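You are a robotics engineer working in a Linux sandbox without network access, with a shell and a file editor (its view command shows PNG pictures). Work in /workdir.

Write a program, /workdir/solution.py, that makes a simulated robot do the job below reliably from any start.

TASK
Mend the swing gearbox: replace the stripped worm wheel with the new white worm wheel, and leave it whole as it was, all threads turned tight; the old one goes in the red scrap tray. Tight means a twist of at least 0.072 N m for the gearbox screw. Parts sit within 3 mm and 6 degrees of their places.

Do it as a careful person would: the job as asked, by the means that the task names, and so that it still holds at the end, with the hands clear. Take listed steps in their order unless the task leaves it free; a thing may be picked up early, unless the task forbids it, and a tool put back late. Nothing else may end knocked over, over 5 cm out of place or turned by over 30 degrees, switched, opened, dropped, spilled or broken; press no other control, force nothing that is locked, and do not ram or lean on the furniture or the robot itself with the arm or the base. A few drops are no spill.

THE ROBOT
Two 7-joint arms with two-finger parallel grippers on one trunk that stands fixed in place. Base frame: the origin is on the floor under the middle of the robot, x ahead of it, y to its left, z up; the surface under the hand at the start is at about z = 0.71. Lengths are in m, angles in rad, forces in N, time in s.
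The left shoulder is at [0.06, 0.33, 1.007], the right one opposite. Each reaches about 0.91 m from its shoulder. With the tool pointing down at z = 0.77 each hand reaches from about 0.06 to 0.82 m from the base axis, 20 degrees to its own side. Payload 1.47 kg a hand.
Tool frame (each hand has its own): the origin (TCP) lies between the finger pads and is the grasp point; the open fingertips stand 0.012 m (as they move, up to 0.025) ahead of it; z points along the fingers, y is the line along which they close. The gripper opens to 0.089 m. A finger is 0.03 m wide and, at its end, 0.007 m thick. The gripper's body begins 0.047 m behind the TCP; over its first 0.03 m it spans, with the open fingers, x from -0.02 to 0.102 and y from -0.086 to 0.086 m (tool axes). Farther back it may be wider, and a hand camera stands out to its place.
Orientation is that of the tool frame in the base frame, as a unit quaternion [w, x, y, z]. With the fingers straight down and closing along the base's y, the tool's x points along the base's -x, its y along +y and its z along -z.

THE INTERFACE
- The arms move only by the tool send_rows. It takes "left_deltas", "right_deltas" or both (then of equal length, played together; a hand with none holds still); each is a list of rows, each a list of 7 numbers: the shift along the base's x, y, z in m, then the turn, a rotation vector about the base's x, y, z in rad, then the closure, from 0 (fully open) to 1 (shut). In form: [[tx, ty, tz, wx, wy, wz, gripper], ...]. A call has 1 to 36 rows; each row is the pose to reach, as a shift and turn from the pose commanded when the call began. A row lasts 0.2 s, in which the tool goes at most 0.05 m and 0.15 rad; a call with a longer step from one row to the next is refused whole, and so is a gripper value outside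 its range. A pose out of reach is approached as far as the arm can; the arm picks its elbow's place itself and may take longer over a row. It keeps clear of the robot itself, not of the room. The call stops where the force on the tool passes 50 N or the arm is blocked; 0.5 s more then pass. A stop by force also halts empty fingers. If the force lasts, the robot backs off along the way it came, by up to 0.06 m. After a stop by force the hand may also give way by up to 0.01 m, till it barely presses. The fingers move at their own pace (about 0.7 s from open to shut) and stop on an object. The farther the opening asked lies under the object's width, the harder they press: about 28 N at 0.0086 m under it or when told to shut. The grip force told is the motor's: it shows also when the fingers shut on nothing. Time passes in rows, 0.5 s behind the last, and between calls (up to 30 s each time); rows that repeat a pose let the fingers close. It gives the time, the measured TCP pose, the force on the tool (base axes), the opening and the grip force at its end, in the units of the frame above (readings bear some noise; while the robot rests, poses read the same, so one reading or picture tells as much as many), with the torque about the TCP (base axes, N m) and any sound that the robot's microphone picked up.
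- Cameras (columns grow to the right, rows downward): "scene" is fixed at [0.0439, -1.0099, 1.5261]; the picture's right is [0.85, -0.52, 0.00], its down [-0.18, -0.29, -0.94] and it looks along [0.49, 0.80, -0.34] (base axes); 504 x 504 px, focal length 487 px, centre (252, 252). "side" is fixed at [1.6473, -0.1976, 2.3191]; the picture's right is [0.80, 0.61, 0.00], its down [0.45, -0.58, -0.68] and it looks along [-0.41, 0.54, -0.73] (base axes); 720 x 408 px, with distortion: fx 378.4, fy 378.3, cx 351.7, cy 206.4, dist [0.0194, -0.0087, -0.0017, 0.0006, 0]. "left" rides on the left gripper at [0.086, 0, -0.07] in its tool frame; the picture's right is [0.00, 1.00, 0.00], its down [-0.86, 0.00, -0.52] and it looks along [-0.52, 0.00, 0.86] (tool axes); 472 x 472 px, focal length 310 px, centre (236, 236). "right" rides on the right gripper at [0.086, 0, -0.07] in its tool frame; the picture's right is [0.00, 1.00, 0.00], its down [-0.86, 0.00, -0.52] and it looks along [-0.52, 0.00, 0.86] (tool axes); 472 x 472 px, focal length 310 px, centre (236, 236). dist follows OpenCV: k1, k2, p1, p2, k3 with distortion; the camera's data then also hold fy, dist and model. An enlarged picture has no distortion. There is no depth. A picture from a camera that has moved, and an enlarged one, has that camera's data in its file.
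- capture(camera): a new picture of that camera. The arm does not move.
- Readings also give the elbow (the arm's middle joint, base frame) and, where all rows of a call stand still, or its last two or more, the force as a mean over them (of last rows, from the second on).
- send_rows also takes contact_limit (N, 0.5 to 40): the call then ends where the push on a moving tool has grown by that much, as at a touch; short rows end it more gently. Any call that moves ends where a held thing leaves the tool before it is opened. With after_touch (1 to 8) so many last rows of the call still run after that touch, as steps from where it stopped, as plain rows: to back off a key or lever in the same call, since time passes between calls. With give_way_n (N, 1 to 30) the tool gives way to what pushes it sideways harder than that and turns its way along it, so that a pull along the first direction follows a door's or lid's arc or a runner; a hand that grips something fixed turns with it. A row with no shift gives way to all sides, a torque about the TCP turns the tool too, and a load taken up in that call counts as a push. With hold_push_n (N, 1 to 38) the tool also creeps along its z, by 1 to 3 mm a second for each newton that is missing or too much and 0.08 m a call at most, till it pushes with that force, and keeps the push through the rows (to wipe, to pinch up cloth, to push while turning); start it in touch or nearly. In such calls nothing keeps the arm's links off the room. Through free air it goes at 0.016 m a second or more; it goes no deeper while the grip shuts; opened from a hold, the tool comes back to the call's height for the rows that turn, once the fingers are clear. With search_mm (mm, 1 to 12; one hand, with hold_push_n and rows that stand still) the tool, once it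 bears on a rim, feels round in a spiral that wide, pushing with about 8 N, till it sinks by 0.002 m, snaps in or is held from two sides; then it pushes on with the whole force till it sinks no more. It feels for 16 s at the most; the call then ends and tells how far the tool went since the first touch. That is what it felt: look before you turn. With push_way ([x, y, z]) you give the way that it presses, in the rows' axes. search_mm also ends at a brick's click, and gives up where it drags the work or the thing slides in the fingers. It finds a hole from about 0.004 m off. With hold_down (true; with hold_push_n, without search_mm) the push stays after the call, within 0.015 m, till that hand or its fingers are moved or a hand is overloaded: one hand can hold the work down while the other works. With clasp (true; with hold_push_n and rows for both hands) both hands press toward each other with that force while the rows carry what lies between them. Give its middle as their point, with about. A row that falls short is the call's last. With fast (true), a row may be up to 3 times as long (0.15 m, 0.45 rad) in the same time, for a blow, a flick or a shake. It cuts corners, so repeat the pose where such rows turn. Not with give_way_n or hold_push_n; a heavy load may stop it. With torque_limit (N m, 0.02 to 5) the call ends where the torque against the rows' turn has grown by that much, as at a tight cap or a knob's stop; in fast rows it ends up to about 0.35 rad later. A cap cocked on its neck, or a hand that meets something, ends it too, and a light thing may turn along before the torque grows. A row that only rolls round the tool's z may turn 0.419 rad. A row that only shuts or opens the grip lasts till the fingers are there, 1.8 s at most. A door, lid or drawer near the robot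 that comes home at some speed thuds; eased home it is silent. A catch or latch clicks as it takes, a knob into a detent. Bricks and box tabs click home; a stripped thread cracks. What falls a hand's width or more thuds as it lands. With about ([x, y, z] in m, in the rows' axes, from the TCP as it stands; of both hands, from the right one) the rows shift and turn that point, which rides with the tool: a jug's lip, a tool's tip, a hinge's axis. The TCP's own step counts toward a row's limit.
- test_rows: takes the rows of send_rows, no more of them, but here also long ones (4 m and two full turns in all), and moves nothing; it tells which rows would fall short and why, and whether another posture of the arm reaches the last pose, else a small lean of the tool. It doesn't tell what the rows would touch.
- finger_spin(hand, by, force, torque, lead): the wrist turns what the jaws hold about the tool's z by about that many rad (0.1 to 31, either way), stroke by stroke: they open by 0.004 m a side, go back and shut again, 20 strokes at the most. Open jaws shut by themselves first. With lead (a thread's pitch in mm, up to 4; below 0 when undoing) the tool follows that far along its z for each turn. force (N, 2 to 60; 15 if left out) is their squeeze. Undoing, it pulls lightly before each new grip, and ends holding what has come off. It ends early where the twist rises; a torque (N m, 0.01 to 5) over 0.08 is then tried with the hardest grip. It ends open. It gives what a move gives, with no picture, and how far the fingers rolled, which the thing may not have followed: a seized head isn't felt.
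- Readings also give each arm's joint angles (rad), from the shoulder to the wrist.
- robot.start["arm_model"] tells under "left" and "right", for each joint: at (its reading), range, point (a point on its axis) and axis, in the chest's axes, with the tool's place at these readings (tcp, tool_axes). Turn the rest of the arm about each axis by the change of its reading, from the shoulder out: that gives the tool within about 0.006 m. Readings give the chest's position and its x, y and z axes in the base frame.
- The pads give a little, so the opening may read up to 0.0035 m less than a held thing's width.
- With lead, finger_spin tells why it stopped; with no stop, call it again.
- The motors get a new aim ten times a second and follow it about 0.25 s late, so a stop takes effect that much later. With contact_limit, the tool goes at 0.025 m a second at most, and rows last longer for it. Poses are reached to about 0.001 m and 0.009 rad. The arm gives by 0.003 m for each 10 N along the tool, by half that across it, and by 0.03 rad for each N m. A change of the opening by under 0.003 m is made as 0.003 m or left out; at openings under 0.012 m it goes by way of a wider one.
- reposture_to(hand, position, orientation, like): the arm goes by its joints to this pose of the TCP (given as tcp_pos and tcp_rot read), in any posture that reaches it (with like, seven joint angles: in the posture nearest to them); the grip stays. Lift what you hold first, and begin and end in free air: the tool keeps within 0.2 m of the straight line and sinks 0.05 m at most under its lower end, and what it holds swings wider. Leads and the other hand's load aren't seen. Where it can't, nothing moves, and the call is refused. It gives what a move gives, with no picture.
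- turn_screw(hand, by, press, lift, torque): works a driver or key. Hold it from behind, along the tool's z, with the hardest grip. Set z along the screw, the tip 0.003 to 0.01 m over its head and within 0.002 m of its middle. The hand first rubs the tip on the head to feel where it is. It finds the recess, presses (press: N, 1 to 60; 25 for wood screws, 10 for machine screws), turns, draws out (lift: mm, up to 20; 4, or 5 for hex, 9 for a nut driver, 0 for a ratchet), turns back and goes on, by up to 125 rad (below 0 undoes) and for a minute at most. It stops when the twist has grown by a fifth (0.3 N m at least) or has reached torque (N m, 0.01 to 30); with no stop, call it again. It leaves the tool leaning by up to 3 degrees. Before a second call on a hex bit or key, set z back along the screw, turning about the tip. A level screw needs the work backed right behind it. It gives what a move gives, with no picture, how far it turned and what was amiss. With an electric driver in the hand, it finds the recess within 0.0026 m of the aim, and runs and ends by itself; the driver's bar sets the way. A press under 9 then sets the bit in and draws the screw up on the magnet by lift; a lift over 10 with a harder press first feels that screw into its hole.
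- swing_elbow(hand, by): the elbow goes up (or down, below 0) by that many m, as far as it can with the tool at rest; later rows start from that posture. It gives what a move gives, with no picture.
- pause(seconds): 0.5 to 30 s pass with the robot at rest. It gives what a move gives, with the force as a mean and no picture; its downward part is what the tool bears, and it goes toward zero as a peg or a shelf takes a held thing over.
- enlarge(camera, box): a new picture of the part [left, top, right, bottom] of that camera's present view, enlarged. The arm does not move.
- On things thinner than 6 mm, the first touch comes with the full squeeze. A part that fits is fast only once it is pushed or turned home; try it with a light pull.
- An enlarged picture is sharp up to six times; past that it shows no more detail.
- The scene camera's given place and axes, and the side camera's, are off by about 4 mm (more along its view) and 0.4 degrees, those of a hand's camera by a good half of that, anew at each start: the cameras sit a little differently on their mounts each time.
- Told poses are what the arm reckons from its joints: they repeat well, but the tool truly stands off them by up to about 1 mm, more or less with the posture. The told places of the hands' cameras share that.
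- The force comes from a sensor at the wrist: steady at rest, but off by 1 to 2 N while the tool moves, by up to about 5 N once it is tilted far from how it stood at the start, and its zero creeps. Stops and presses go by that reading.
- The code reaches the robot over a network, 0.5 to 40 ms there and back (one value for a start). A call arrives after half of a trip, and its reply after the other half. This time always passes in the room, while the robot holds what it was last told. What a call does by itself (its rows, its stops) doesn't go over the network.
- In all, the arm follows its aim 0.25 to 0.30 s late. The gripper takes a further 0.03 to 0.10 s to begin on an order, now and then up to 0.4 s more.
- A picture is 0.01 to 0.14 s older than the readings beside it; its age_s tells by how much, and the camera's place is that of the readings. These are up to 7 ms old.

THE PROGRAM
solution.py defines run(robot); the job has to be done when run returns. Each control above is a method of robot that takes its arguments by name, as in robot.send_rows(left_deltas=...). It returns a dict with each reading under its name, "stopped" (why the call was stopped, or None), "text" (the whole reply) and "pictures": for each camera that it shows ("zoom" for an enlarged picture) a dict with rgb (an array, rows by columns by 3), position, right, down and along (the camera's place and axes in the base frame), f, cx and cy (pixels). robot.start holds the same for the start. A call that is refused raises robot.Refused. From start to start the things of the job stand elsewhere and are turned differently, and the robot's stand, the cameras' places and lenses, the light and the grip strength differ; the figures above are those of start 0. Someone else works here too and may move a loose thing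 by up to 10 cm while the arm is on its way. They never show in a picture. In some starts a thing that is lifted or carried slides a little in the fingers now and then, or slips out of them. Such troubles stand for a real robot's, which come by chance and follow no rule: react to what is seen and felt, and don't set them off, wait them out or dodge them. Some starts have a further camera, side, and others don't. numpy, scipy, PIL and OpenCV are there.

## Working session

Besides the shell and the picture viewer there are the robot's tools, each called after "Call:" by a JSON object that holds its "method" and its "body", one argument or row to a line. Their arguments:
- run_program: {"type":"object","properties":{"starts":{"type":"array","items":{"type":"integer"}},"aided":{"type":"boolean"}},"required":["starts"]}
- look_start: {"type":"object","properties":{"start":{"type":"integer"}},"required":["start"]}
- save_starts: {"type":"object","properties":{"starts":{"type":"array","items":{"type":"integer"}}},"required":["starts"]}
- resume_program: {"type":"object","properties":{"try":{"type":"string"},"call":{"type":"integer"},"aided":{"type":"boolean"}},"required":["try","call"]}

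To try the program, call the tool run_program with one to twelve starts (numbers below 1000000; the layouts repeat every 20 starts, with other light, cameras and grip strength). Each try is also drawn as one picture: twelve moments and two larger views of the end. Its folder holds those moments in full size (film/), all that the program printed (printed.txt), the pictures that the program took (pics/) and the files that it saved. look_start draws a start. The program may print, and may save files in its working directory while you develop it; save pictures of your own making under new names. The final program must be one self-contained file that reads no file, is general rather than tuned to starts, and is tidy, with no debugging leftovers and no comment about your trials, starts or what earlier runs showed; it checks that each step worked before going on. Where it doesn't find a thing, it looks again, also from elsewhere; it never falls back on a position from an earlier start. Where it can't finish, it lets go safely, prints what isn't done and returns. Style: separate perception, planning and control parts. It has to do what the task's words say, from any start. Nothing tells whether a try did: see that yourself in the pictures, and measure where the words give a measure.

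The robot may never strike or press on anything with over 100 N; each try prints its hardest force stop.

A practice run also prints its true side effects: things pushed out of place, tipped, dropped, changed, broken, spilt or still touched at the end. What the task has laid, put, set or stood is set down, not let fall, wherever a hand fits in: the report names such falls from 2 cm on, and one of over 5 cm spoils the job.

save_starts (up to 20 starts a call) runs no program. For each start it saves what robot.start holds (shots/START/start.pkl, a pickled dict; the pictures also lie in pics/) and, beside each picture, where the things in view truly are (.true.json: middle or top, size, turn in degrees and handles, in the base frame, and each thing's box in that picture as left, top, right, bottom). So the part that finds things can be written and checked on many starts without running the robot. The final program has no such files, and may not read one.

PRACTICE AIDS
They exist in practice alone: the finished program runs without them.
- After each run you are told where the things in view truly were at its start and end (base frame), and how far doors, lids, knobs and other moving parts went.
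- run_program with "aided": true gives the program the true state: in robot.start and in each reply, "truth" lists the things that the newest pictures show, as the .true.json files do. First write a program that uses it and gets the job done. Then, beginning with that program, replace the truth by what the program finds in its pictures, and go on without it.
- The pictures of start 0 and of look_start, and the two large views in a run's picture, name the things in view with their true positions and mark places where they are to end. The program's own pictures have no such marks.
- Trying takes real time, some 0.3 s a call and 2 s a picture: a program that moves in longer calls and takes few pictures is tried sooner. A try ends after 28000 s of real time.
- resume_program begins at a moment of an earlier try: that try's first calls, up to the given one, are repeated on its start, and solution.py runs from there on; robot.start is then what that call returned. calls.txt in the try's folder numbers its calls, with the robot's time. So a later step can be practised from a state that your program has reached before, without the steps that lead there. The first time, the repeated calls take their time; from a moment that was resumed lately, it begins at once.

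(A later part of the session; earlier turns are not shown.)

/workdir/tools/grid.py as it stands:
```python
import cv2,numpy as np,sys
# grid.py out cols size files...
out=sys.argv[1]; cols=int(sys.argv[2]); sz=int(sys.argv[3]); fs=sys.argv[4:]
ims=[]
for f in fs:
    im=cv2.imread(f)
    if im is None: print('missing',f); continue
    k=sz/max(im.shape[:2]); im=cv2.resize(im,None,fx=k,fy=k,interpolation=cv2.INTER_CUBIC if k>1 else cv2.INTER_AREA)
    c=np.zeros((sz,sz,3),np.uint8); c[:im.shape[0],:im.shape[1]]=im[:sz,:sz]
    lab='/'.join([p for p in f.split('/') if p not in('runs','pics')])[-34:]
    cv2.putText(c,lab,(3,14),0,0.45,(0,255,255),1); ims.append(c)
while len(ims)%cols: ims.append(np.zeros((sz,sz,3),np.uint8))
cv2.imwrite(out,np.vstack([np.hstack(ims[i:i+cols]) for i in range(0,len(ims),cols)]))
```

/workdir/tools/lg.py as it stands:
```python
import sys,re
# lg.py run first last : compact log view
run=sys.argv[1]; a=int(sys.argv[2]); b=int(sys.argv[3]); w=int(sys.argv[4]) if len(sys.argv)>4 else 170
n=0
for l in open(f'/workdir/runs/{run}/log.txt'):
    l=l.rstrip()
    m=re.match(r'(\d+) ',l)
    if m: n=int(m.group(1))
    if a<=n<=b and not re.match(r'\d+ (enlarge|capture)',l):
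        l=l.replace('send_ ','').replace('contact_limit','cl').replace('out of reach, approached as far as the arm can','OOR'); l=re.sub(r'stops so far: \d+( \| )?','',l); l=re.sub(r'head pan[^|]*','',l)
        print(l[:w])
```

```bash
cd /workdir && python tools/lg.py 037_start177 190 300 150 | grep -v ">>" | grep -v " l 0" | head -120
```

```text
190 369 r 0.3747 -0.0139 0.8019 h-0.471 F -0.1 -0.4 -0.1 Tz 0.01 o 0.0151 J 0.5 -0.1 1.32 n=1
191 374 r 0.3739 -0.0139 0.8026 h3.040 F -1.3 0.2 -0.3 Tz -0.04 o 0.0087 J 0.1 -0.3 -2.04 n=16
192 380 r 0.374 -0.014 0.8028 h3.040 F -0.4 0.5 -0.3 Tz -0.07 o 0.0087 J 0.1 -0.3 -2.05 n=24
193 386 r 0.3739 -0.0139 0.8026 h3.038 F -0.2 -0.9 0.1 Tz -0.04 o 0.0087 J 0.1 -0.3 -2.05 n=24
194 388 r 0.3739 -0.0139 0.8026 h3.036 F -0.3 -0.3 -0.3 Tz 0.0 o 0.0148 J 0.1 -0.3 -2.05 n=3
195 388 r 0.3742 -0.0141 0.8191 h3.038 F -0.3 -0.2 -0.2 Tz 0.0 o 0.0148 J 0.1 -0.2 -2.08 n=1
196 390 r 0.3743 -0.014 0.8191 h3.038 F -0.3 0.0 -0.1 Tz 0.0 o 0.0 J 0.1 -0.2 -2.08 n=3
197 392 r 0.3745 -0.0141 0.81 h3.038 F -0.4 -0.2 0.1 Tz 0.01 o 0.0 J 0.1 -0.2 -2.07 n=8 cl=2 stopped in row 8 (right hand): touch
198 393 r 0.3742 -0.0147 0.9094 h3.038 F -0.3 -0.3 -0.4 Tz 0.0 o 0.0 J 0.0 0.0 -2.26 n=3
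199 397 r 0.3301 -0.42 0.9998 h1.177 F -0.2 -0.1 -0.3 Tz -0.01 o 0.0 J -0.6 0.1 -1.64 n=14
200 399 repos r 0.33 -0.4202 1.0 h-0.321 F -0.2 -0.3 -0.4 Tz 0.0 o 0.0 J -0.3 -0.0 0.0
## spin ((0, 1, 3), {1: 0.0, 2: 0.0, 0: 5.0})
201 403 r 0.4266 -0.0792 0.9149 h1.865 F -0.5 -0.2 -0.3 Tz 0.0 o 0.0 J 0.5 0.0 -1.27 n=15
## find_pattern [ 0.4127 -0.0338] 1.8656 sc [1.1 1.14 1.18] off [0.1 0. 0.1]
203 406 r 0.3741 -0.0139 0.8405 h-0.472 F 0.0 0.0 0.0 Tz 0.0 o 0.0148 J 0.5 -0.0 1.29 n=11
204 407 r 0.3742 -0.0141 0.822 h-0.470 F -0.4 -0.4 -0.7 Tz 0.0 o 0.0148 J 0.5 -0.1 1.31 n=1
205 409 r 0.3745 -0.0149 0.8038 h-0.478 F -0.3 -0.3 -0.2 Tz 0.0 o 0.0148 J 0.5 -0.1 1.33 n=8 cl=4
206 411 r 0.375 -0.0145 0.804 h-0.478 F 1.0 1.2 -0.4 Tz -0.02 o 0.0092 J 0.5 -0.1 1.33 n=3
207 412 r 0.375 -0.0144 0.804 h-0.481 F -0.2 0.0 -0.4 Tz 0.0 o 0.0092 J 0.5 -0.1 1.33 n=8 cl=3 stopped in row 3 (right hand): touch
208 412 r 0.375 -0.0145 0.804 h-0.478 F -0.1 -0.1 -0.4 Tz 0.0 o 0.0092 J 0.5 -0.1 1.33 n=1
209 414 r 0.375 -0.0144 0.804 h-0.471 F -0.3 0.0 -0.2 Tz 0.01 o 0.0148 J 0.5 -0.1 1.32 n=3
## TROUBLE a screw does not come out of its hole
213 416 r 0.375 -0.0144 0.804 h-0.471 F -0.2 0.0 -0.2 Tz 0.01 o 0.0148 J 0.5 -0.1 1.32 n=3
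217 420 r 0.3742 -0.0145 0.9103 h-0.471 F -0.2 -0.4 -0.5 Tz 0.01 o 0.0148 J 0.5 0.0 1.25 n=3
218 422 r 0.3295 -0.4201 1.0003 h-0.471 F -0.3 -0.3 -0.5 Tz 0.0 o 0.0148 J 0.1 -0.2 0.38 n=11
219 424 repos r 0.33 -0.4204 1.0003 h-0.323 F -0.4 -0.1 0.0 Tz 0.0 o 0.0148 J -0.3 -0.0 0.0
220 427 r 0.4265 -0.0792 0.9141 h1.869 F -0.3 -0.4 -0.3 Tz -0.01 o 0.0148 J 0.5 -0.0 -1.26 n=15
## find_pattern [ 0.4126 -0.0339] 1.8652 sc [1.11 1.14 1.17] off [0.1 0.1 0. ]
222 429 r 0.4264 -0.0796 0.9142 h1.867 F -0.5 -0.3 -0.2 Tz 0.0 o 0.0148 J 0.5 -0.0 -1.26 n=3
## find_pattern [ 0.4125 -0.0337] 1.8668 sc [1.11 1.13 1.19] off [0.1 0.1 0. ]
224 432 r 0.3741 -0.0144 0.8191 h-0.468 F -0.1 -0.4 -0.4 Tz 0.0 o 0.0148 J 0.5 -0.1 1.31 n=11
225 435 r 0.3746 -0.0137 0.8021 h-0.476 F -0.4 -0.1 0.3 Tz 0.01 o 0.0148 J 0.5 -0.1 1.33 n=8 cl=3 stopped in row 8 (right hand): touch
226 436 r 0.3746 -0.0137 0.8021 h-0.476 F -0.4 -0.1 0.0 Tz 0.01 o 0.0148 J 0.5 -0.1 1.33 n=1
227 440 r 0.374 -0.014 0.8027 h3.040 F -0.8 0.4 -0.6 Tz -0.06 o 0.0087 J 0.1 -0.3 -2.04 n=16
228 446 r 0.3742 -0.0141 0.8026 h3.038 F -0.7 -0.4 -0.1 Tz -0.02 o 0.0087 J 0.1 -0.3 -2.05 n=24
229 452 r 0.3741 -0.0141 0.8026 h3.034 F -0.3 -0.2 -0.4 Tz -0.05 o 0.0087 J 0.1 -0.3 -2.05 n=24
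230 454 r 0.3741 -0.0141 0.8026 h3.042 F -0.3 0.0 -0.3 Tz 0.0 o 0.0148 J 0.1 -0.3 -2.06 n=3
231 454 r 0.3745 -0.0139 0.8191 h3.042 F -0.3 -0.1 -0.4 Tz 0.0 o 0.0148 J 0.1 -0.2 -2.1 n=1
232 456 r 0.3741 -0.014 0.819 h3.042 F -0.5 0.0 -0.6 Tz -0.01 o 0.0 J 0.1 -0.2 -2.09 n=3
233 458 r 0.3744 -0.0145 0.8099 h3.042 F -0.4 -0.1 0.3 Tz 0.0 o 0.0 J 0.1 -0.3 -2.07 n=8 cl=2 stopped in row 8 (right hand): touch
234 459 r 0.3739 -0.0136 0.9098 h3.032 F -0.3 -0.1 -0.7 Tz 0.0 o 0.0 J 0.0 0.0 -2.25 n=3
235 463 r 0.3305 -0.4191 0.9999 h1.179 F -0.3 -0.3 -0.3 Tz 0.0 o 0.0 J -0.6 0.1 -1.63 n=14
236 466 repos r 0.33 -0.4195 0.9995 h-0.319 F -0.2 0.0 -0.2 Tz 0.01 o 0.0 J -0.3 -0.0 0.0
## spin ((0, 1, 3), {1: 0.0, 2: 0.0, 0: 4.8})
237 470 r 0.4268 -0.0806 0.9152 h1.865 F -0.4 -0.2 -0.3 Tz 0.01 o 0.0 J 0.5 0.0 -1.27 n=15
## find_pattern [ 0.4125 -0.034 ] 1.8672 sc [1.07 1.12 1.17] off [0.1 0.1 0.1]
239 474 r 0.3738 -0.0152 0.841 h-0.471 F -0.2 -0.2 -0.4 Tz 0.02 o 0.0148 J 0.5 -0.0 1.29 n=11
240 475 r 0.3738 -0.015 0.8227 h-0.471 F 0.1 0.0 -0.2 Tz 0.0 o 0.0148 J 0.5 -0.1 1.3 n=1
241 477 r 0.3744 -0.0146 0.8048 h-0.471 F -0.6 -0.1 -0.4 Tz 0.0 o 0.0148 J 0.5 -0.1 1.32 n=8 cl=4
242 478 r 0.3747 -0.0142 0.8051 h-0.481 F 0.5 1.1 0.0 Tz 0.01 o 0.0092 J 0.5 -0.1 1.33 n=3
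243 479 r 0.3747 -0.0142 0.8051 h-0.481 F 0.2 0.5 -0.2 Tz -0.01 o 0.0092 J 0.5 -0.1 1.33 n=8 cl=3 stopped in row 3 (right hand): touch
244 480 r 0.3747 -0.0143 0.8051 h-0.481 F 0.6 1.6 1.6 Tz -0.02 o 0.0092 J 0.5 -0.1 1.33 n=1
245 481 r 0.3741 -0.0153 0.8041 h-0.481 F -0.2 -0.1 -0.3 Tz 0.0 o 0.0148 J 0.5 -0.1 1.33 n=3
## TROUBLE a screw does not come out of its hole
249 484 r 0.3741 -0.0153 0.804 h-0.481 F -0.2 -0.1 -0.3 Tz 0.01 o 0.0148 J 0.5 -0.1 1.33 n=3
253 488 r 0.3737 -0.0139 0.9087 h-0.472 F -0.1 0.0 -0.5 Tz 0.01 o 0.0148 J 0.5 0.0 1.25 n=3
254 491 r 0.3302 -0.4197 0.9993 h-0.472 F -0.1 -0.1 -0.2 Tz 0.01 o 0.0148 J 0.1 -0.2 0.38 n=11
255 492 repos r 0.3302 -0.4195 0.9996 h-0.323 F -0.2 0.0 -0.4 Tz 0.01 o 0.0148 J -0.3 -0.0 0.01
256 497 r 0.4265 -0.0814 0.9154 h1.869 F -0.4 0.0 -0.3 Tz 0.01 o 0.0148 J 0.5 0.0 -1.28 n=15
## find_pattern [ 0.4125 -0.0338] 1.8640 sc [1.11 1.13 1.17] off [0. 0.1 0.1]
258 498 r 0.4265 -0.0813 0.9154 h1.869 F -0.4 -0.1 -0.4 Tz 0.01 o 0.0148 J 0.5 0.0 -1.28 n=3
## find_pattern [ 0.4124 -0.0336] 1.8668 sc [1.09 1.16 1.16] off [0.1 0.1 0. ]
260 502 r 0.3737 -0.0138 0.8192 h-0.471 F -0.6 0.1 -0.4 Tz 0.02 o 0.0148 J 0.5 -0.1 1.31 n=11
261 504 r 0.3742 -0.014 0.802 h-0.471 F -0.4 -0.2 0.1 Tz 0.01 o 0.0148 J 0.5 -0.1 1.32 n=8 cl=3 stopped in row 8 (right hand): touch
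262 506 r 0.3742 -0.0139 0.802 h-0.471 F -0.4 -0.2 -0.2 Tz 0.01 o 0.0148 J 0.5 -0.1 1.32 n=1
263 510 r 0.3737 -0.0141 0.8023 h3.036 F -1.9 -2.4 0.6 Tz -0.07 o 0.0087 J 0.1 -0.3 -2.03 n=16
264 516 r 0.3739 -0.0142 0.8023 h3.036 F -0.3 -0.2 -0.4 Tz -0.02 o 0.0087 J 0.1 -0.3 -2.04 n=24
265 523 r 0.374 -0.0141 0.8024 h3.040 F -0.6 -0.3 -0.2 Tz -0.03 o 0.0087 J 0.1 -0.3 -2.04 n=24
266 524 r 0.374 -0.0141 0.8023 h3.040 F -0.1 -0.2 -0.2 Tz 0.01 o 0.0148 J 0.1 -0.3 -2.04 n=3
267 525 r 0.3739 -0.0138 0.8183 h3.040 F -0.5 -0.1 -0.5 Tz 0.0 o 0.0148 J 0.1 -0.2 -2.08 n=1
268 526 r 0.3738 -0.0138 0.8183 h3.040 F -0.4 -0.1 -0.5 Tz 0.0 o 0.0 J 0.1 -0.2 -2.09 n=3
269 528 r 0.3743 -0.0135 0.8097 h3.040 F -0.2 -0.3 0.3 Tz 0.01 o 0.0 J 0.1 -0.2 -2.07 n=8 cl=2 stopped in row 8 (right hand): touch
270 529 r 0.374 -0.0144 0.9098 h3.040 F -0.3 -0.2 -0.2 Tz 0.0 o 0.0 J 0.0 0.0 -2.27 n=3
271 533 r 0.3296 -0.4198 1.0006 h1.172 F -0.3 0.3 0.0 Tz 0.01 o 0.0 J -0.6 0.1 -1.64 n=14
272 535 repos r 0.33 -0.4197 1.0003 h-0.325 F -0.4 0.1 -0.3 Tz 0.01 o 0.0 J -0.3 -0.0 0.01
## spin ((0, 1, 3), {1: 0.0, 2: 0.0, 0: 4.7})
273 539 r 0.4265 -0.0798 0.9145 h1.867 F -0.4 -0.2 -0.3 Tz 0.01 o 0.0 J 0.5 0.0 -1.28 n=15
## find_pattern [ 0.4123 -0.0338] 1.8645 sc [1.1 1.13 1.19] off [0.1 0.1 0.1]
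275 542 r 0.3742 -0.0142 0.84 h-0.471 F -0.2 0.1 0.2 Tz 0.01 o 0.0148 J 0.5 -0.0 1.29 n=11
276 543 r 0.3737 -0.0147 0.8213 h-0.471 F -0.3 -0.1 -0.3 Tz 0.01 o 0.0148 J 0.5 -0.1 1.3 n=1
277 546 r 0.3743 -0.0144 0.8049 h-0.471 F -0.1 0.0 -0.3 Tz 0.01 o 0.0148 J 0.5 -0.1 1.32 n=8 cl=4
278 547 r 0.3743 -0.0143 0.8049 h-0.471 F -0.1 0.3 -0.3 Tz 0.01 o 0.0092 J 0.5 -0.1 1.32 n=3
279 548 r 0.3744 -0.0142 0.8051 h-0.471 F -0.2 -0.1 -0.2 Tz 0.01 o 0.0092 J 0.5 -0.1 1.32 n=8 cl=3 stopped in row 3 (right hand): touch
280 549 r 0.3742 -0.0139 0.8049 h-0.472 F 0.9 -0.7 1.9 Tz 0.01 o 0.0092 J 0.5 -0.1 1.32 n=1
281 550 r 0.3742 -0.0138 0.8037 h-0.472 F -0.5 0.1 -0.2 Tz 0.01 o 0.0148 J 0.5 -0.1 1.33 n=3
## TROUBLE a screw does not come out of its hole
## truth screws [0.373, -0.014, 0.778] 0 [0.391, -0.071, 0.773] 0 [0.45, -0.054, 0.773] 0
285 553 r 0.3742 -0.0138 0.8036 h-0.472 F -0.4 -0.1 -0.3 Tz 0.01 o 0.0148 J 0.5 -0.1 1.33 n=3
289 556 r 0.3734 -0.0142 0.9093 h-0.472 F -0.1 -0.1 -0.6 Tz 0.01 o 0.0148 J 0.5 0.0 1.26 n=3
290 559 r 0.3295 -0.4202 0.9999 h-0.481 F -0.2 0.0 -0.4 Tz 0.01 o 0.0148 J 0.1 -0.2 0.39 n=11
291 560 repos r 0.3299 -0.4194 1.0 h-0.319 F -0.5 0.0 -0.5 Tz 0.01 o 0.0148 J -0.3 -0.0 0.01
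292 564 r 0.4259 -0.0799 0.9145 h1.862 F -0.4 -0.2 -0.3 Tz 0.0 o 0.0148 J 0.5 0.0 -1.27 n=15
## find_pattern [ 0.4124 -0.0338] 1.8668 sc [1.11 1.13 1.12] off [0.2 0.1 0.1]
294 566 r 0.4267 -0.0808 0.9147 h1.862 F -0.5 -0.2 -0.3 Tz 0.01 o 0.0148 J 0.5 0.0 -1.27 n=3
## find_pattern [ 0.4123 -0.0338] 1.8655 sc [1.09 1.13 1.17] off [0.4 0.1 0.2]
296 569 r 0.3744 -0.014 0.8193 h-0.470 F -0.3 0.0 -0.2 Tz 0.01 o 0.0148 J 0.5 -0.1 1.31 n=11
297 572 r 0.3741 -0.014 0.8019 h-0.471 F -0.6 -0.2 0.0 Tz 0.01 o 0.0148 J 0.5 -0.1 1.32 n=8 cl=3 stopped in row 8 (right hand): touch
298 572 r 0.3741 -0.014 0.8019 h-0.471 F -0.6 -0.1 -0.2 Tz 0.01 o 0.0148 J 0.5 -0.1 1.32 n=1
299 577 r 0.3735 -0.014 0.8028 h3.042 F -0.3 -0.2 -0.2 Tz 0.01 o 0.0087 J 0.1 -0.3 -2.04 n=16
300 583 r 0.374 -0.0143 0.8029 h3.040 F 0.1 0.0 -0.4 Tz 0.01 o 0.0087 J 0.1 -0.3 -2.05 n=24
```

```bash
cd /workdir && python tools/lg.py 037_start177 299 318 150 | grep -v ">>" | grep -v " l 0" | head -30; echo ======; for r in 037_start181 037_start183 037_start171 037_start178 034_start162; do echo == $r; awk '/^>>/{w=$2} /^[0-9]+ /{ if (w ~ /undo>spin$/ && $0 ~ /n=24/) {l2=l1; l1=l0; l0=$0}; if (w ~ /take_out>pluck>touch/) {print l2; print l1; print l0; print $0; print ""} }' runs/$r/log.txt | cut -c1-120 | sed 's/send_ r //'; done; diff <(sed -n '/def spin/,/def undo/p' tmp/src_034/e_job.py) <(sed -n '/def spin/,/def undo/p' src/e_job.py)
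```

```text
299 577 r 0.3735 -0.014 0.8028 h3.042 F -0.3 -0.2 -0.2 Tz 0.01 o 0.0087 J 0.1 -0.3 -2.04 n=16
300 583 r 0.374 -0.0143 0.8029 h3.040 F 0.1 0.0 -0.4 Tz 0.01 o 0.0087 J 0.1 -0.3 -2.05 n=24
301 589 r 0.3736 -0.014 0.8028 h3.042 F -0.2 -0.1 -0.4 Tz 0.01 o 0.0087 J 0.1 -0.3 -2.06 n=24
302 590 r 0.3736 -0.0141 0.8027 h3.040 F -0.3 0.0 -0.4 Tz 0.01 o 0.0148 J 0.1 -0.3 -2.06 n=3
303 591 r 0.3741 -0.0144 0.8193 h3.038 F -0.1 0.1 -0.3 Tz 0.0 o 0.0148 J 0.1 -0.2 -2.09 n=1
304 592 r 0.374 -0.0144 0.8193 h3.038 F -0.3 0.0 -0.5 Tz 0.01 o 0.0 J 0.1 -0.2 -2.09 n=3
305 595 r 0.3743 -0.0142 0.8096 h3.038 F -0.5 0.0 0.3 Tz 0.01 o 0.0 J 0.1 -0.2 -2.07 n=8 cl=2 stopped in row 8 (right hand): touch
306 596 r 0.3739 -0.0141 0.9107 h3.038 F -0.4 0.0 -0.3 Tz 0.01 o 0.0 J 0.0 0.0 -2.26 n=3
307 599 r 0.3297 -0.4201 1.0001 h1.178 F -0.4 0.1 -0.3 Tz 0.01 o 0.0 J -0.6 0.1 -1.64 n=14
308 602 repos r 0.3299 -0.4203 1.0003 h-0.323 F -0.3 0.1 -0.4 Tz 0.01 o 0.0 J -0.3 -0.0 0.01
## spin ((0, 1, 3), {1: 0.0, 2: 0.0, 0: 4.7})
309 606 r 0.4265 -0.0789 0.9145 h1.869 F -0.2 -0.2 -0.6 Tz 0.01 o 0.0 J 0.5 0.0 -1.27 n=15
## truth screws [0.374, -0.014, 0.778] 0 [0.391, -0.071, 0.773] 0 [0.45, -0.054, 0.773] 0
## find_pattern [ 0.4122 -0.0339] 1.8668 sc [1.11 1.14 1.14] off [0.1 0.1 0. ]
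311 609 r 0.3733 -0.0139 0.8393 h-0.471 F -0.4 -0.1 -0.5 Tz 0.02 o 0.0148 J 0.5 -0.0 1.29 n=11
312 610 r 0.3733 -0.0143 0.8225 h-0.471 F -0.4 0.2 -0.3 Tz 0.01 o 0.0148 J 0.5 -0.1 1.31 n=1
313 612 r 0.374 -0.0139 0.8045 h-0.471 F -0.3 0.1 -0.3 Tz 0.01 o 0.0148 J 0.5 -0.1 1.32 n=8 cl=4
314 613 r 0.374 -0.014 0.8045 h-0.471 F -0.3 0.0 -0.2 Tz 0.01 o 0.0092 J 0.5 -0.1 1.32 n=3
315 616 r 0.3737 -0.014 0.816 h-0.471 F -0.3 0.0 -0.5 Tz 0.01 o 0.0092 J 0.5 -0.1 1.31 n=8 cl=3
316 621 r 0.6099 -0.2886 0.8796 h-1.574 F -0.2 0.1 -0.4 Tz 0.01 o 0.0087 J 0.1 0.0 1.63 n=26
## truth screws [0.391, -0.071, 0.773] 0 [0.45, -0.054, 0.773] 0 [0.61, -0.288, 0.855] 7
## find_pattern [ 0.61  -0.3402] -1.5669 sc [2.12 2.08 2.11] off [0. 0.1 0. ]
318 624 r 0.6102 -0.3161 0.7711 h-1.574 F -0.3 0.1 -0.3 Tz 0.01 o 0.0087 J 0.1 0.1 1.55 n=11
======
== 037_start181
100 194 0.6341 0.0248 0.803 h2.804 F -0.4 -0.1 0.0 Tz -0.01 o 0.0089 J 0.2 -0.5 -2.02 n=24 
101 200 0.6342 0.0248 0.8025 h2.806 F 0.4 0.0 0.0 Tz -0.01 o 0.0089 J 0.2 -0.5 -2.02 n=24 
102 206 0.6339 0.0247 0.8022 h2.804 F -0.8 0.0 1.1 Tz -0.01 o 0.0089 J 0.2 -0.5 -2.02 n=24 
116 234 0.6344 0.0249 0.8158 h-0.775 F 0.1 0.0 -0.3 Tz -0.01 o 0.0089 J 0.6 0.1 1.3 n=8 contact_limit=3 

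138 316 0.6351 -0.035 0.8025 h2.722 F 0.5 -2.2 -0.1 Tz -0.01 o 0.0092 J 0.1 -0.5 -2.0 n=24 
139 322 0.6345 -0.0348 0.8026 h2.722 F 0.6 -2.2 -0.1 Tz -0.01 o 0.0089 J 0.1 -0.5 -2.0 n=24 
140 328 0.6348 -0.035 0.8026 h2.724 F 1.1 -2.0 -0.5 Tz 0.0 o 0.0092 J 0.1 -0.5 -2.0 n=24 
154 354 0.6346 -0.0352 0.8158 h0.769 F 0.3 0.1 -0.3 Tz 0.0 o 0.0089 J 0.3 -0.1 -0.21 n=8 contact_limit=3 

176 434 0.6967 -0.0356 0.8027 h2.684 F -0.4 -0.2 -0.2 Tz 0.0 o 0.0089 J 0.2 -0.4 -2.09 n=24 
177 440 0.6963 -0.0353 0.8018 h2.690 F -1.8 0.9 -0.2 Tz -0.01 o 0.0089 J 0.2 -0.4 -2.1 n=24 
178 447 0.6969 -0.036 0.8025 h2.684 F 0.0 0.5 -0.2 Tz 0.0 o 0.0089 J 0.2 -0.4 -2.08 n=24 
192 474 0.6968 -0.036 0.8159 h-0.784 F 0.1 -0.1 -0.2 Tz -0.01 o 0.0092 J 0.5 0.1 1.19 n=8 contact_limit=3 

== 037_start183
84 182 0.4297 -0.1218 0.8026 h2.763 F 0.0 0.2 0.1 Tz -0.01 o 0.0089 J -0.1 -0.2 -2.14 n=24 
85 188 0.4296 -0.1219 0.8025 h2.765 F -0.7 0.9 -0.2 Tz -0.01 o 0.0089 J -0.1 -0.2 -2.13 n=24 
86 194 0.4295 -0.122 0.802 h2.767 F -2.1 1.3 0.8 Tz -0.01 o 0.0089 J -0.1 -0.2 -2.14 n=24 
100 219 0.4303 -0.1215 0.8152 h-0.645 F 0.0 0.1 0.0 Tz -0.01 o 0.0091 J 0.4 -0.0 1.18 n=8 contact_limit=3 

122 300 0.4367 -0.1813 0.8024 h2.626 F -2.8 1.9 0.4 Tz -0.01 o 0.0089 J -0.1 -0.1 -2.19 n=24 
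123 306 0.4368 -0.1814 0.8024 h2.630 F -2.1 1.7 0.2 Tz -0.01 o 0.0089 J -0.2 -0.1 -2.19 n=24 
124 312 0.437 -0.1814 0.8023 h2.626 F -0.4 0.1 -0.3 Tz -0.01 o 0.0089 J -0.1 -0.1 -2.19 n=24 
138 336 0.4366 -0.182 0.8155 h0.891 F -0.3 0.2 -0.4 Tz -0.01 o 0.0089 J 0.3 -0.0 -0.5 n=8 contact_limit=3 

160 418 0.4985 -0.1743 0.8026 h2.601 F -2.9 2.1 0.3 Tz -0.01 o 0.0089 J -0.6 -0.5 -1.87 n=24 
161 425 0.4985 -0.1742 0.8028 h2.592 F -2.8 1.3 0.1 Tz -0.01 o 0.0089 J -0.6 -0.5 -1.87 n=24 
162 431 0.4988 -0.1743 0.8025 h2.595 F -2.3 2.2 0.1 Tz -0.01 o 0.0089 J -0.6 -0.5 -1.87 n=24 
176 455 0.4991 -0.1749 0.8156 h-0.660 F -0.2 -0.1 -0.5 Tz -0.02 o 0.0091 J 0.3 -0.0 1.01 n=8 contact_limit=3 

== 037_start171
86 188 0.3963 -0.0947 0.8026 h2.859 F 0.1 0.1 0.3 Tz 0.0 o 0.0088 J -0.8 -1.3 -1.38 n=24 
87 194 0.3964 -0.0949 0.8025 h2.863 F 0.1 0.0 0.1 Tz 0.01 o 0.0088 J -0.8 -1.3 -1.38 n=24 
88 200 0.3967 -0.0949 0.8029 h2.861 F 0.0 0.2 0.2 Tz 0.01 o 0.0088 J -0.8 -1.3 -1.38 n=24 
102 228 0.3959 -0.0949 0.8152 h1.571 F 0.0 0.2 0.2 Tz 0.01 o 0.0092 J 0.3 -0.0 -0.93 n=8 contact_limit=3 

124 308 0.3521 -0.1365 0.802 h2.836 F -0.1 0.0 0.3 Tz 0.02 o 0.0088 J 0.2 0.1 -2.29 n=24 
125 314 0.3521 -0.1366 0.8019 h2.834 F -0.2 0.1 0.3 Tz 0.01 o 0.0088 J 0.2 0.1 -2.29 n=24 
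126 320 0.352 -0.1366 0.8026 h2.839 F -0.3 0.2 0.4 Tz 0.01 o 0.0088 J 0.2 0.1 -2.29 n=24 
140 343 0.352 -0.1371 0.8153 h-0.034 F 0.1 -0.1 0.1 Tz 0.01 o 0.0092 J 0.1 0.1 0.53 n=8 contact_limit=3 

162 424 0.395 -0.1812 0.8025 h2.669 F -0.2 -0.1 0.0 Tz 0.01 o 0.0088 J 0.2 0.0 -2.26 n=24 
163 430 0.3951 -0.1811 0.8025 h2.671 F -0.1 -0.1 0.1 Tz 0.01 o 0.0088 J 0.2 0.0 -2.26 n=24 
164 436 0.3951 -0.1811 0.8027 h2.665 F 0.1 -0.1 0.1 Tz 0.01 o 0.0088 J 0.2 0.0 -2.25 n=24 
178 459 0.3951 -0.1809 0.8153 h1.559 F -0.1 0.0 0.0 Tz 0.01 o 0.0092 J 0.3 0.0 -1.15 n=8 contact_limit=3 

== 037_start178
97 189 0.3479 0.0035 0.8024 h3.112 F -1.4 0.3 -0.1 Tz 0.0 o 0.0086 J 0.2 -0.3 -2.06 n=24 
98 195 0.3483 0.0035 0.8028 h3.106 F 0.4 0.4 -0.4 Tz -0.01 o 0.0086 J 0.2 -0.3 -2.06 n=24 
99 202 0.3481 0.0036 0.8027 h3.108 F 0.0 0.4 -0.5 Tz 0.0 o 0.0086 J 0.2 -0.3 -2.05 n=24 
113 227 0.3486 0.003 0.8164 h1.574 F -0.1 0.6 -0.5 Tz 0.0 o 0.0094 J 0.4 -0.1 -0.63 n=8 contact_limit=3 

135 307 0.3051 -0.0381 0.8022 h3.126 F 0.0 0.6 -0.1 Tz 0.0 o 0.0086 J 0.4 -0.0 -2.24 n=24 
136 313 0.3051 -0.0381 0.8028 h3.124 F -0.1 0.6 0.0 Tz 0.0 o 0.0086 J 0.4 -0.0 -2.24 n=24 
137 319 0.3051 -0.0382 0.8024 h3.124 F 0.0 0.9 -0.2 Tz 0.0 o 0.0086 J 0.4 -0.0 -2.24 n=24 
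151 343 0.3053 -0.0391 0.8158 h-0.024 F 0.1 0.5 0.0 Tz 0.0 o 0.0094 J 0.1 0.0 0.87 n=8 contact_limit=3 

173 424 0.3485 -0.0827 0.8023 h2.959 F -0.2 0.6 0.2 Tz 0.0 o 0.0086 J 0.3 -0.0 -2.25 n=24 
174 430 0.3485 -0.0826 0.8023 h2.959 F -0.2 -0.2 0.2 Tz 0.0 o 0.0086 J 0.3 -0.0 -2.24 n=24 
175 436 0.3485 -0.0825 0.8023 h2.959 F -0.3 0.0 -0.2 Tz 0.0 o 0.0086 J 0.3 -0.0 -2.24 n=24 
189 460 0.3484 -0.0824 0.8157 h1.574 F -0.2 -0.1 0.1 Tz 0.0 o 0.0086 J 0.3 0.0 -0.87 n=8 contact_limit=3 

== 034_start162
85 177 0.4977 -0.0105 0.803 h2.879 F -0.3 -0.4 0.4 Tz 0.0 o 0.0087 J -1.8 0.6 -2.62 n=24 
86 183 0.4978 -0.0104 0.8028 h2.881 F 0.2 -0.3 0.3 Tz 0.0 o 0.0087 J -1.8 0.6 -2.63 n=24 
87 189 0.4979 -0.0103 0.8028 h2.885 F -0.1 0.0 0.2 Tz 0.0 o 0.0087 J -1.8 0.6 -2.65 n=24 
101 217 0.497 -0.0105 0.816 h-0.797 F 0.1 0.0 0.5 Tz 0.0 o 0.0091 J 0.6 -0.0 1.44 n=8 contact_limit=3 

123 296 0.4959 -0.0705 0.8029 h2.788 F -0.3 -0.4 0.1 Tz 0.0 o 0.0087 J -0.1 -0.4 -1.99 n=24 
124 301 0.4965 -0.0708 0.8027 h2.790 F 0.6 -3.0 0.1 Tz 0.0 o 0.0087 J -0.1 -0.4 -2.0 n=24 
125 308 0.496 -0.0706 0.8031 h2.788 F -0.1 -1.7 -0.1 Tz 0.0 o 0.0087 J -0.1 -0.4 -2.0 n=24 
139 332 0.4957 -0.0706 0.8156 h0.738 F -0.3 -0.3 0.1 Tz -0.01 o 0.0087 J 0.4 -0.1 -0.15 n=8 contact_limit=3 

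161 412 0.5574 -0.0726 0.8026 h2.731 F 0.0 -0.9 0.4 Tz 0.0 o 0.0087 J -0.2 -0.6 -1.87 n=24 
162 418 0.5572 -0.0725 0.8025 h2.731 F -2.5 -1.4 0.5 Tz -0.01 o 0.0087 J -0.2 -0.6 -1.88 n=24 
163 424 0.5575 -0.0726 0.803 h2.729 F -0.4 -0.5 0.2 Tz -0.01 o 0.0087 J -0.2 -0.6 -1.88 n=24 
177 451 0.5569 -0.0724 0.8158 h-0.803 F 0.0 -0.3 0.3 Tz 0.0 o 0.0091 J 0.5 0.0 1.28 n=8 contact_limit=3 

4c4
<         gearbox = self.scout.inspect()[1]
---
>         gearbox = self.sight(screw)
```

```bash
cd /workdir && cat > tmp/q1.py <<'E'
import glob,re,sys
rows=[]
for f in sorted(glob.glob('runs/0[23]*/log.txt')):
    w='';cur=[]
    for l in open(f):
        if l.startswith('>>'): w=l[3:].strip()
        m=re.match(r'(\d+) \d+ send_ r (\S+) (\S+) (\S+) h\S+ F (\S+) (\S+) (\S+) Tz (\S+) o (\S+) J.* n=(\d+)',l)
        if m and w.endswith('undo>spin') and int(m.group(10))>10: cur.append((int(m.group(1)),float(m.group(7)),float(m.group(8)),float(m.group(9)),(float(m.group(5))**2+float(m.group(6))**2)**.5))
        if l.startswith('## spin') and cur:
            rows.append((f.split('/')[1],cur,l.strip()[8:])); cur=[]
print(len(rows))
for r,c,l in rows:
    if any(abs(t[2])>=0.03 for t in c[-4:]) or c[-1][3]<0.004 or any(abs(t[1])>2 for t in c[-3:]):
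        print(r,c[0][0],l[:48],' '.join(f"{t[1]:.0f}/{t[2]*100:.0f}/{t[4]:.0f}"+('X' if t[3]<.004 else '') for t in c))
E
python tmp/q1.py
```

```text
198
023_start101 91 ((1, 1, 11), ([4.6, 4.8, 0. ])) 1/1/1 1/1/1 1/1/1 0/-1/1 0/1/0 0/1/2 0/1/1 0/1/0 3/0/0 1/0/0 0/1/0
023_start117 135 ((2, 1, 11), ([4.8, 5. , 0. ])) 0/1/2X 1/0/1X 0/1/1X 0/1/1X 0/1/1X -0/0/1X -0/0/2X -0/1/1X 0/1/2X 1/0/2X 0/0/1X
023_start117 195 ((2, 1, 11), ([5., 5., 0.])) 0/1/1X 0/0/1X 0/0/1X -0/0/1X 0/0/1X -0/0/1X -0/1/1X 0/0/1X -0/-1/1X 0/0/1X 0/0/1X
023_start117 255 ((2, 1, 11), ([5. , 4.8, 0. ])) 0/-1/1X 0/0/1X 0/-1/1X 0/-1/1X -0/0/1X 0/-1/1X -0/0/1X 0/0/1X 0/0/1X 0/-1/1X 0/0/1X
023_start117 315 ((2, 1, 11), ([4.7, 5. , 0. ])) 0/1/1X -0/0/1X 0/0/1X -0/0/1X 0/0/1X 0/0/1X -0/0/1X 0/0/1X 0/0/1X 0/1/1X 0/0/0X
025_start121 71 ((0, 1, 11), ([0.8, 0. , 0. ])) 0/2/0 1/1/1X
025_start139 58 ((0, 1, 11), ([0.2, 0. , 0. ])) 1/1/1X
030_start141 148 ((2, 1, 11), {2: 4.9}) 0/1/3 0/1/3 1/3/2 0/2/3 0/1/3 0/3/2 1/4/3 1/2/3 0/3/1 0/2/0 0/2/0
030_start148 146 ((2, 1, 11), {2: 4.8}) 1/0/3 1/1/1 1/1/1 1/1/0 0/0/2 1/0/3 1/1/1 1/0/1 0/1/1 0/-1/1 6/0/3
030_start149 147 ((2, 1, 11), {2: 4.8}) 0/-4/3 1/-2/3 0/-2/4 1/-3/3 2/-1/4 -0/-2/3 0/-3/3 -0/-4/4 -0/-3/3 0/-2/4 1/-2/3
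030_start150 147 ((2, 1, 11), {2: 0.9}) 7/-1/4X
033_start147 79 ((0, 1, 11), {0: 5.0, 1: 0.0, 2: 0.0}) 0/1/1 0/-1/1 0/-1/1 0/-1/0 0/1/0 0/1/1 0/-1/1 -0/0/1 0/0/1 3/0/1 0/0/1
033_start158 90 ((0, 1, 11), {0: 4.8, 1: 0.0, 2: 0.0}) 0/-2/1 0/0/2 0/-1/3 0/-1/3 0/-1/2 1/0/3 0/-2/3 0/-3/3 0/-2/1 0/-1/3 0/-1/3
034_start163 76 ((0, 1, 11), {0: 4.9, 1: 0.0, 2: 0.0}) 0/2/0 0/3/3 0/2/0 0/3/1 -0/1/3 0/2/0 0/1/1 0/2/1 0/1/1 0/3/0 0/1/0
034_start163 144 ((1, 1, 11), {1: 5.0, 2: 0.0}) 0/3/0 0/3/0 0/3/1 0/1/0 2/1/2 0/1/0 0/1/1 0/3/0 0/3/0 0/1/0 0/3/0
034_start163 182 ((2, 1, 11), {2: 4.9}) 0/1/2 0/3/2 0/1/2 0/2/2 0/2/2 0/3/3 0/4/3 0/0/3 1/3/2 0/3/2 0/2/1
034_start165 76 ((0, 1, 11), {0: 4.8, 1: 0.0, 2: 0.0}) 0/2/1 0/1/1 0/0/1 0/1/0 0/0/1 0/2/0 0/2/1 0/1/0 0/1/0 0/2/0 0/3/1
037_start177 78 ((0, 1, 11), {0: 4.8, 1: 0.0, 2: 0.0}) 0/0/3 0/-1/3 0/1/3 0/0/3 -0/1/3 0/0/3 -0/-1/3 -0/0/0 0/0/0 0/-3/1 -0/-3/1
037_start177 122 ((0, 1, 3), {1: 0.0, 2: 0.0, 0: 2.2}) 0/0/0 0/-1/0 0/1/1X
037_start177 191 ((0, 1, 3), {1: 0.0, 2: 0.0, 0: 5.0}) -0/-4/1 -0/-7/1 0/-4/1
037_start177 227 ((0, 1, 3), {1: 0.0, 2: 0.0, 0: 4.8}) -1/-6/1 -0/-2/1 -0/-5/0
037_start177 263 ((0, 1, 3), {1: 0.0, 2: 0.0, 0: 4.7}) 1/-7/3 -0/-2/0 -0/-3/1
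```

```bash
cd /workdir && diff tmp/src_034/d_control.py src/d_control.py; diff <(grep -v "^$" tmp/src_034/a_head.py) <(grep -v "^$" src/a_head.py) | grep "^<"; python tools/lg.py 037_start172 1 76 150 | grep -E "feel_top|calibrate|find_pattern|truth (ped|screws)|STEP|^7[0-9]"
```

```text
138c138
<     def feel_down(self, z, force, play, borne=True):
---
>     def feel_down(self, z, force, play, borne=True, rings=2):
150c150
<                 caught, places = self.place[2], surroundings(self.aim[:2], 0.00095, rings=2)[1:]
---
>                 caught, places = self.place[2], surroundings(self.aim[:2], 0.00095, rings)[1:]
192,193c192,193
<         """Go up to a height, across, and down to a pose with the fingers pointing down."""
<         upright = np.zeros(3)
---
>         """Go up to a height, across, and down to a pose with the fingers pointing down; gently if laden."""
>         upright, step = np.zeros(3), 0.02 if self.laden else 0.04
196c196
<         meanwhile = 0.14 * length(over - start) / 0.04
---
>         meanwhile = 0.14 * length(over - start) / step
201c201
<         self.follow(route)
---
>         self.follow(route, step)
216,217c216,221
<     def holds(self, width):
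<         return self.gap == 0 and abs(self.opening - width) < 0.0025
---
>     @property
>     def laden(self):
>         return self.gap == 0 and self.opening > 0.003
> 
>     def holds(self, width, play=0.0025):
>         return self.laden and abs(self.opening - width) < play
<     def lowest(self, tilt):
<         """How far the tilted part reaches under its middle."""
<         return max(radius * np.sin(tilt) - height * np.cos(tilt) for height, radius in self.outline)
## find_pattern [ 0.606 -0.1016] 1.5283 sc [1.13 1.02 1.14] off [0.2 0.1 0.2]
## find_pattern [ 0.6096 -0.103 ] 1.5297 sc [1.2 1.12 1.04] off [0.2 0.2 0. ]
>> experiment>survey>survey>feel_top>travel
>> experiment>survey>survey>feel_top>touch
## feel_top 0.0010000000000000009
## find_pattern [ 0.6099 -0.103 ] 1.5294 sc [1.17 1.13 1.03] off [0.6 0.2 0.6]
## find_pattern [ 0.6075 -0.1047] 1.5305 sc [1.17 1.1 1.29] off [0.3 0.1 0.2]
## calibrate (np.True_, ([-0.001 , 0.0011, -0.0013, -0.0012, -0.0008, -0.0003]))
## truth screws [0.575, -0.133, 0.773] 0 [0.578, -0.073, 0.773] 0
## truth screws [0.575, -0.133, 0.773] 0 [0.578, -0.073, 0.773] 0 [0.637, -0.136, 0.773] 0
## find_pattern [ 0.6085 -0.1039] 1.5286 sc [1.18 1.14 1.16] off [0.3 0.2 0.1]
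## STEP 1 after call 31
## truth screws [0.575, -0.133, 0.773] 0 [0.578, -0.073, 0.773] 0
## STEP 2 after call 46
## truth screws [0.575, -0.133, 0.773] 0 [0.578, -0.073, 0.773] 0 [0.637, -0.136, 0.773] 0
## find_pattern [ 0.6084 -0.1039] 1.5305 sc [1.2 1.1 1.11] off [0.3 0.1 0.2]
## truth screws [0.575, -0.133, 0.773] 0 [0.578, -0.073, 0.773] 0
## STEP 3 after call 70
71 123 r 0.6065 -0.1522 0.9151 h1.531 F 0.2 -0.4 -0.1 Tz -0.01 o 0.0371 J 0.4 0.1 -1.26 n=15
## truth screws [0.575, -0.133, 0.773] 0 [0.578, -0.073, 0.773] 0 [0.637, -0.136, 0.773] 0
## find_pattern [ 0.6086 -0.1038] 1.5288 sc [1.19 1.15 1.11] off [0.1 0.1 0.1]
73 126 r 0.5793 -0.0731 0.8201 h-0.808 F 0.8 -0.5 0.2 Tz 0.0 o 0.0152 J 0.8 0.3 1.09 n=11
74 128 r 0.579 -0.0719 0.8033 h-0.808 F 0.1 -0.5 0.9 Tz -0.01 o 0.0152 J 0.8 0.3 1.08 n=8 cl=3 stopped in row 8 (right hand): touch
75 129 r 0.5791 -0.0719 0.8033 h-0.808 F 0.2 -0.4 0.4 Tz 0.0 o 0.0152 J 0.8 0.3 1.08 n=1
76 133 r 0.5787 -0.0738 0.8027 h2.716 F 0.2 -3.3 -3.9 Tz 0.0 o 0.0088 J 0.2 -0.2 -2.13 n=16
```

```bash
cd /workdir && cat > solution.py <<'E'
import numpy as np, cv2
def run(robot):
    n=[0]
    def show(tag):
        d=robot.capture(camera='right'); n[0]+=1
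        z=robot.enlarge(camera='right',box=[176,150,296,270])
        cv2.imwrite(f'e{n[0]}.png',z['pictures']['zoom']['rgb'][:,:,::-1])
        print(tag,[(t['centre'],t['tilt']) for t in d['truth'] if t['name']=='gearbox screw'])
    def rows(r,**k):
        d=robot.send_rows(right_deltas=r,**k); print('  ',d['right_tcp_pos'],d['right_ft_force'],d['right_torque'],d['right_opening'],d['stopped'],[l for l in d['text'].split('\n') if 'heard' in l])
    show('held')
    rows([[0,0,0,0,0,0,1-0.0152/0.089]]*3)
    show('opened')
    rows([[0,0,0.016,0,0,0,1-0.0152/0.089]]*1)
    show('risen')
E
grep -n "" runs/037_start172/calls.txt | sed -n 84,90p | cut -c1-150
```

```text
84:84 186.7 s send_rows
85:85 193.0 s send_rows
86:86 199.1 s send_rows
87:87 200.5 s send_rows
88:88 201.3 s send_rows
89:89 202.8 s send_rows
90:90 205.1 s send_rows
```

Call:
{"method": "resume_program", "body": {
  "try": "037_start172",
  "call": 86,
  "aided": true
}}

```text
start 172: the program ran to its end; ended at 202 s after 8 calls; force stops 0; side effects: none; picture: runs/038_start172/film.png
truly, at the start (base frame, m): pedestal fan motor middle [0.61, -0.054, 0.766], turned -92.0 degrees; white worm wheel middle [0.667, -0.273, 0.736], turned 34.0 degrees; black gearbox cover middle [0.608, -0.104, 0.788], turned -93.0 degrees; gearbox screw middle [0.578, -0.073, 0.773], turned -92.0 degrees; gearbox screw middle [0.575, -0.133, 0.773], turned -92.0 degrees; gearbox screw middle [0.637, -0.136, 0.773], turned -92.0 degrees; cream pull knob middle [0.608, -0.104, 0.823], turned -92.0 degrees; gear scrap top [0.622, 0.143, 0.714], turned -85.0 degrees; blue screwdriver middle [0.562, -0.295, 0.733], turned -90.0 degrees; gear board middle [0.61, -0.296, 0.721], turned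 -90.0 degrees; red scrap tray middle [0.622, 0.143, 0.722], turned -85.0 degrees; gearbox leaflet middle [0.806, -0.048, 0.844], turned -90.0 degrees
truly, at the end (base frame, m): pedestal fan motor middle [0.609, -0.054, 0.766], turned -93.0 degrees; white worm wheel middle [0.49, 0.067, 0.728], turned 35.0 degrees; black gearbox cover middle [0.607, -0.104, 0.788], turned -93.0 degrees; gearbox screw middle [0.505, -0.01, 0.713], turned 46.0 degrees; gearbox screw middle [0.575, -0.132, 0.773], turned -93.0 degrees; cream pull knob middle [0.406, -0.137, 0.723], turned -92.0 degrees; gear scrap top [0.622, 0.143, 0.714], turned -85.0 degrees; gearbox leaflet middle [0.806, -0.048, 0.844], turned -90.0 degrees; blue screwdriver middle [0.562, -0.295, 0.733], turned -90.0 degrees; red scrap tray middle [0.622, 0.143, 0.722], turned -85.0 degrees; gear board middle [0.61, -0.296, 0.721], turned -90.0 degrees; red side cutters middle [1.031, -0.042, 0.719], turned 45.0 degrees
truly, parts that move: red side cutters handle turns from 0 (shut) to 38 (open) degrees: -0 at the start, -0 to -0 on the way, -0 at the end
held [([0.578, -0.072, 0.78], 1), ([0.575, -0.133, 0.773], 0)]
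   [0.5792, -0.0717, 0.804] [0.2, -0.5, -0.1] [0.06, 0.04, -0.01] 0.0147 None []
opened [([0.505, -0.01, 0.713], 77), ([0.575, -0.132, 0.773], 0)]
   [0.5785, -0.0722, 0.8197] [-0.1, -0.4, -0.7] [0.04, 0.01, -0.01] 0.0147 None []
risen [([0.505, -0.01, 0.713], 77), ([0.575, -0.132, 0.773], 0)]
```

```bash
cd /workdir && ls runs/038_start172 runs/038_start172/pics; python tools/grid.py tmp/g.png 3 450 runs/038_start172/e1.png runs/038_start172/e2.png runs/038_start172/e3.png
```

```text
runs/038_start172:
calls.txt
e1.png
e2.png
e3.png
film
film.png
pics
printed.txt
solution.py

runs/038_start172/pics:
112_right.json
112_right.png
113_zoom.json
113_zoom.png
115_right.json
115_right.png
116_zoom.json
116_zoom.png
118_right.json
118_right.png
119_zoom.json
119_zoom.png
```

View /workdir/tmp/g.png

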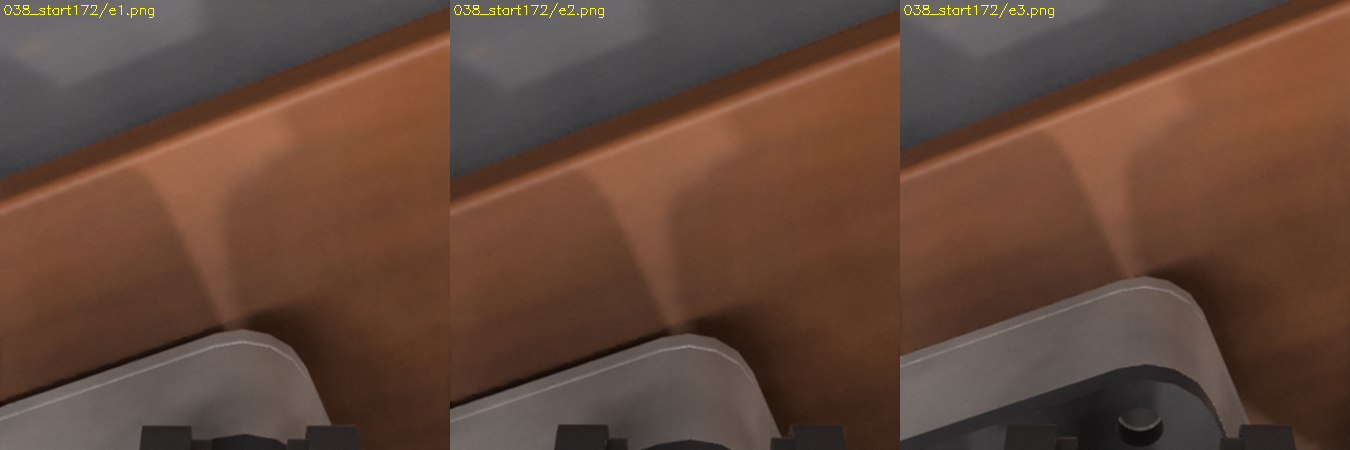

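```bash
cd /workdir && cat > solution.py <<'E'
import numpy as np, cv2
def run(robot):
    def show(tag):
        d=robot.capture(camera='right')
        print(tag,[(t['centre'],t['tilt'],t['yaw']) for t in d['truth'] if t['name']=='gearbox screw'])
    def rows(r,**k):
        d=robot.send_rows(right_deltas=r,**k); print('  ',d['right_tcp_pos'],d['right_ft_force'],d['right_torque'],d['right_opening'],d['stopped'],[l for l in d['text'].split('\n') if 'heard' in l]); return d
    show('held')
    op=1-0.0152/0.089
    for k in range(4):
        up=0
        for i in range(8):
            d=rows([[0,0,0.0007,0,0,0,1]]); up+=0.0007
            if d['right_ft_force'][2]<-3: break
        show('pulled')
        if i==7: return
        rows([[0,0,0,0,0,0,op]]+[[0,0,-up-0.0005,0,0,-0.4*(j+1),op] for j in range(5)]+[[0,0,-up-0.0005,0,0,-2,1]])
        rows([[0,0,0.0001*(j+1),0,0,0.4*(j+1),1] for j in range(5)])
        show('stroke')
E
```

```text
(no output)
```

Call:
{"method": "resume_program", "body": {
  "try": "037_start177",
  "call": 88,
  "aided": true
}}

```text
start 177: the program ran to its end; ended at 201 s after 10 calls; force stops 0; side effects: gear screw1 is still touched; picture: runs/039_start177/film.png
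truly, at the start (base frame, m): pedestal fan motor middle [0.395, 0.012, 0.766], turned -73.0 degrees; white worm wheel middle [0.595, -0.282, 0.736], turned 104.0 degrees; black gearbox cover middle [0.41, -0.036, 0.788], turned -73.0 degrees; gearbox screw middle [0.371, -0.016, 0.773], turned -73.0 degrees; gearbox screw middle [0.389, -0.074, 0.773], turned -73.0 degrees; gearbox screw middle [0.448, -0.055, 0.773], turned -73.0 degrees; cream pull knob middle [0.41, -0.036, 0.823], turned -73.0 degrees; gear scrap top [0.568, 0.103, 0.714], turned -83.0 degrees; blue screwdriver middle [0.517, -0.29, 0.733], turned -90.0 degrees; red scrap tray middle [0.568, 0.103, 0.722], turned -83.0 degrees; gear board middle [0.565, -0.29, 0.721], turned -90.0 degrees; gearbox leaflet middle [0.756, -0.048, 0.844], turned -90.0 degrees; copper wire middle [0.68, 0.383, 0.718]
truly, at the end (base frame, m): pedestal fan motor middle [0.395, 0.012, 0.766], turned -73.0 degrees; white worm wheel middle [0.436, 0.191, 0.728], turned 102.0 degrees; black gearbox cover middle [0.41, -0.036, 0.788], turned -73.0 degrees; gearbox screw middle [0.372, -0.016, 0.784], turned 54.0 degrees; gearbox screw middle [0.389, -0.074, 0.773], turned -73.0 degrees; cream pull knob middle [0.514, -0.13, 0.723], turned -72.0 degrees; gear scrap top [0.568, 0.103, 0.714], turned -83.0 degrees; red scrap tray middle [0.568, 0.103, 0.722], turned -83.0 degrees; blue screwdriver middle [0.517, -0.29, 0.733], turned -90.0 degrees; gear board middle [0.565, -0.29, 0.721], turned -90.0 degrees; gearbox leaflet middle [0.756, -0.048, 0.844], turned -90.0 degrees
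truly, parts that move: red side cutters handle turns from 0 (shut) to 38 (open) degrees: -0 at the start, -0 to -0 on the way, -0 at the end
held [([0.371, -0.016, 0.778], 0, 53.0), ([0.389, -0.074, 0.773], 0, -73.0)]
   [0.3717, -0.0167, 0.803] [-0.4, 0.0, -0.3] [0.0, -0.04, 0.0] 0.0087 None []
   [0.372, -0.0165, 0.8038] [-0.3, -0.1, -0.4] [0.01, -0.04, 0.0] 0.0087 None []
   [0.3721, -0.0167, 0.8048] [-0.3, -0.1, -0.3] [0.01, -0.04, 0.0] 0.0087 None []
   [0.372, -0.0168, 0.8061] [-0.5, -0.1, -0.3] [0.01, -0.07, 0.0] 0.0087 None []
   [0.372, -0.0168, 0.806] [-0.3, -0.2, -0.3] [0.03, -0.05, 0.0] 0.0087 None []
   [0.3718, -0.0166, 0.8069] [-0.2, -0.3, -0.2] [0.04, -0.03, 0.01] 0.0087 None []
   [0.3719, -0.0169, 0.8081] [-0.3, -0.1, -0.2] [0.02, -0.04, 0.0] 0.0087 None []
   [0.3719, -0.0165, 0.8088] [-0.4, -0.4, -0.3] [0.05, -0.05, 0.0] 0.0087 None []
pulled [([0.372, -0.016, 0.784], 0, 54.0), ([0.389, -0.074, 0.773], 0, -73.0)]
```

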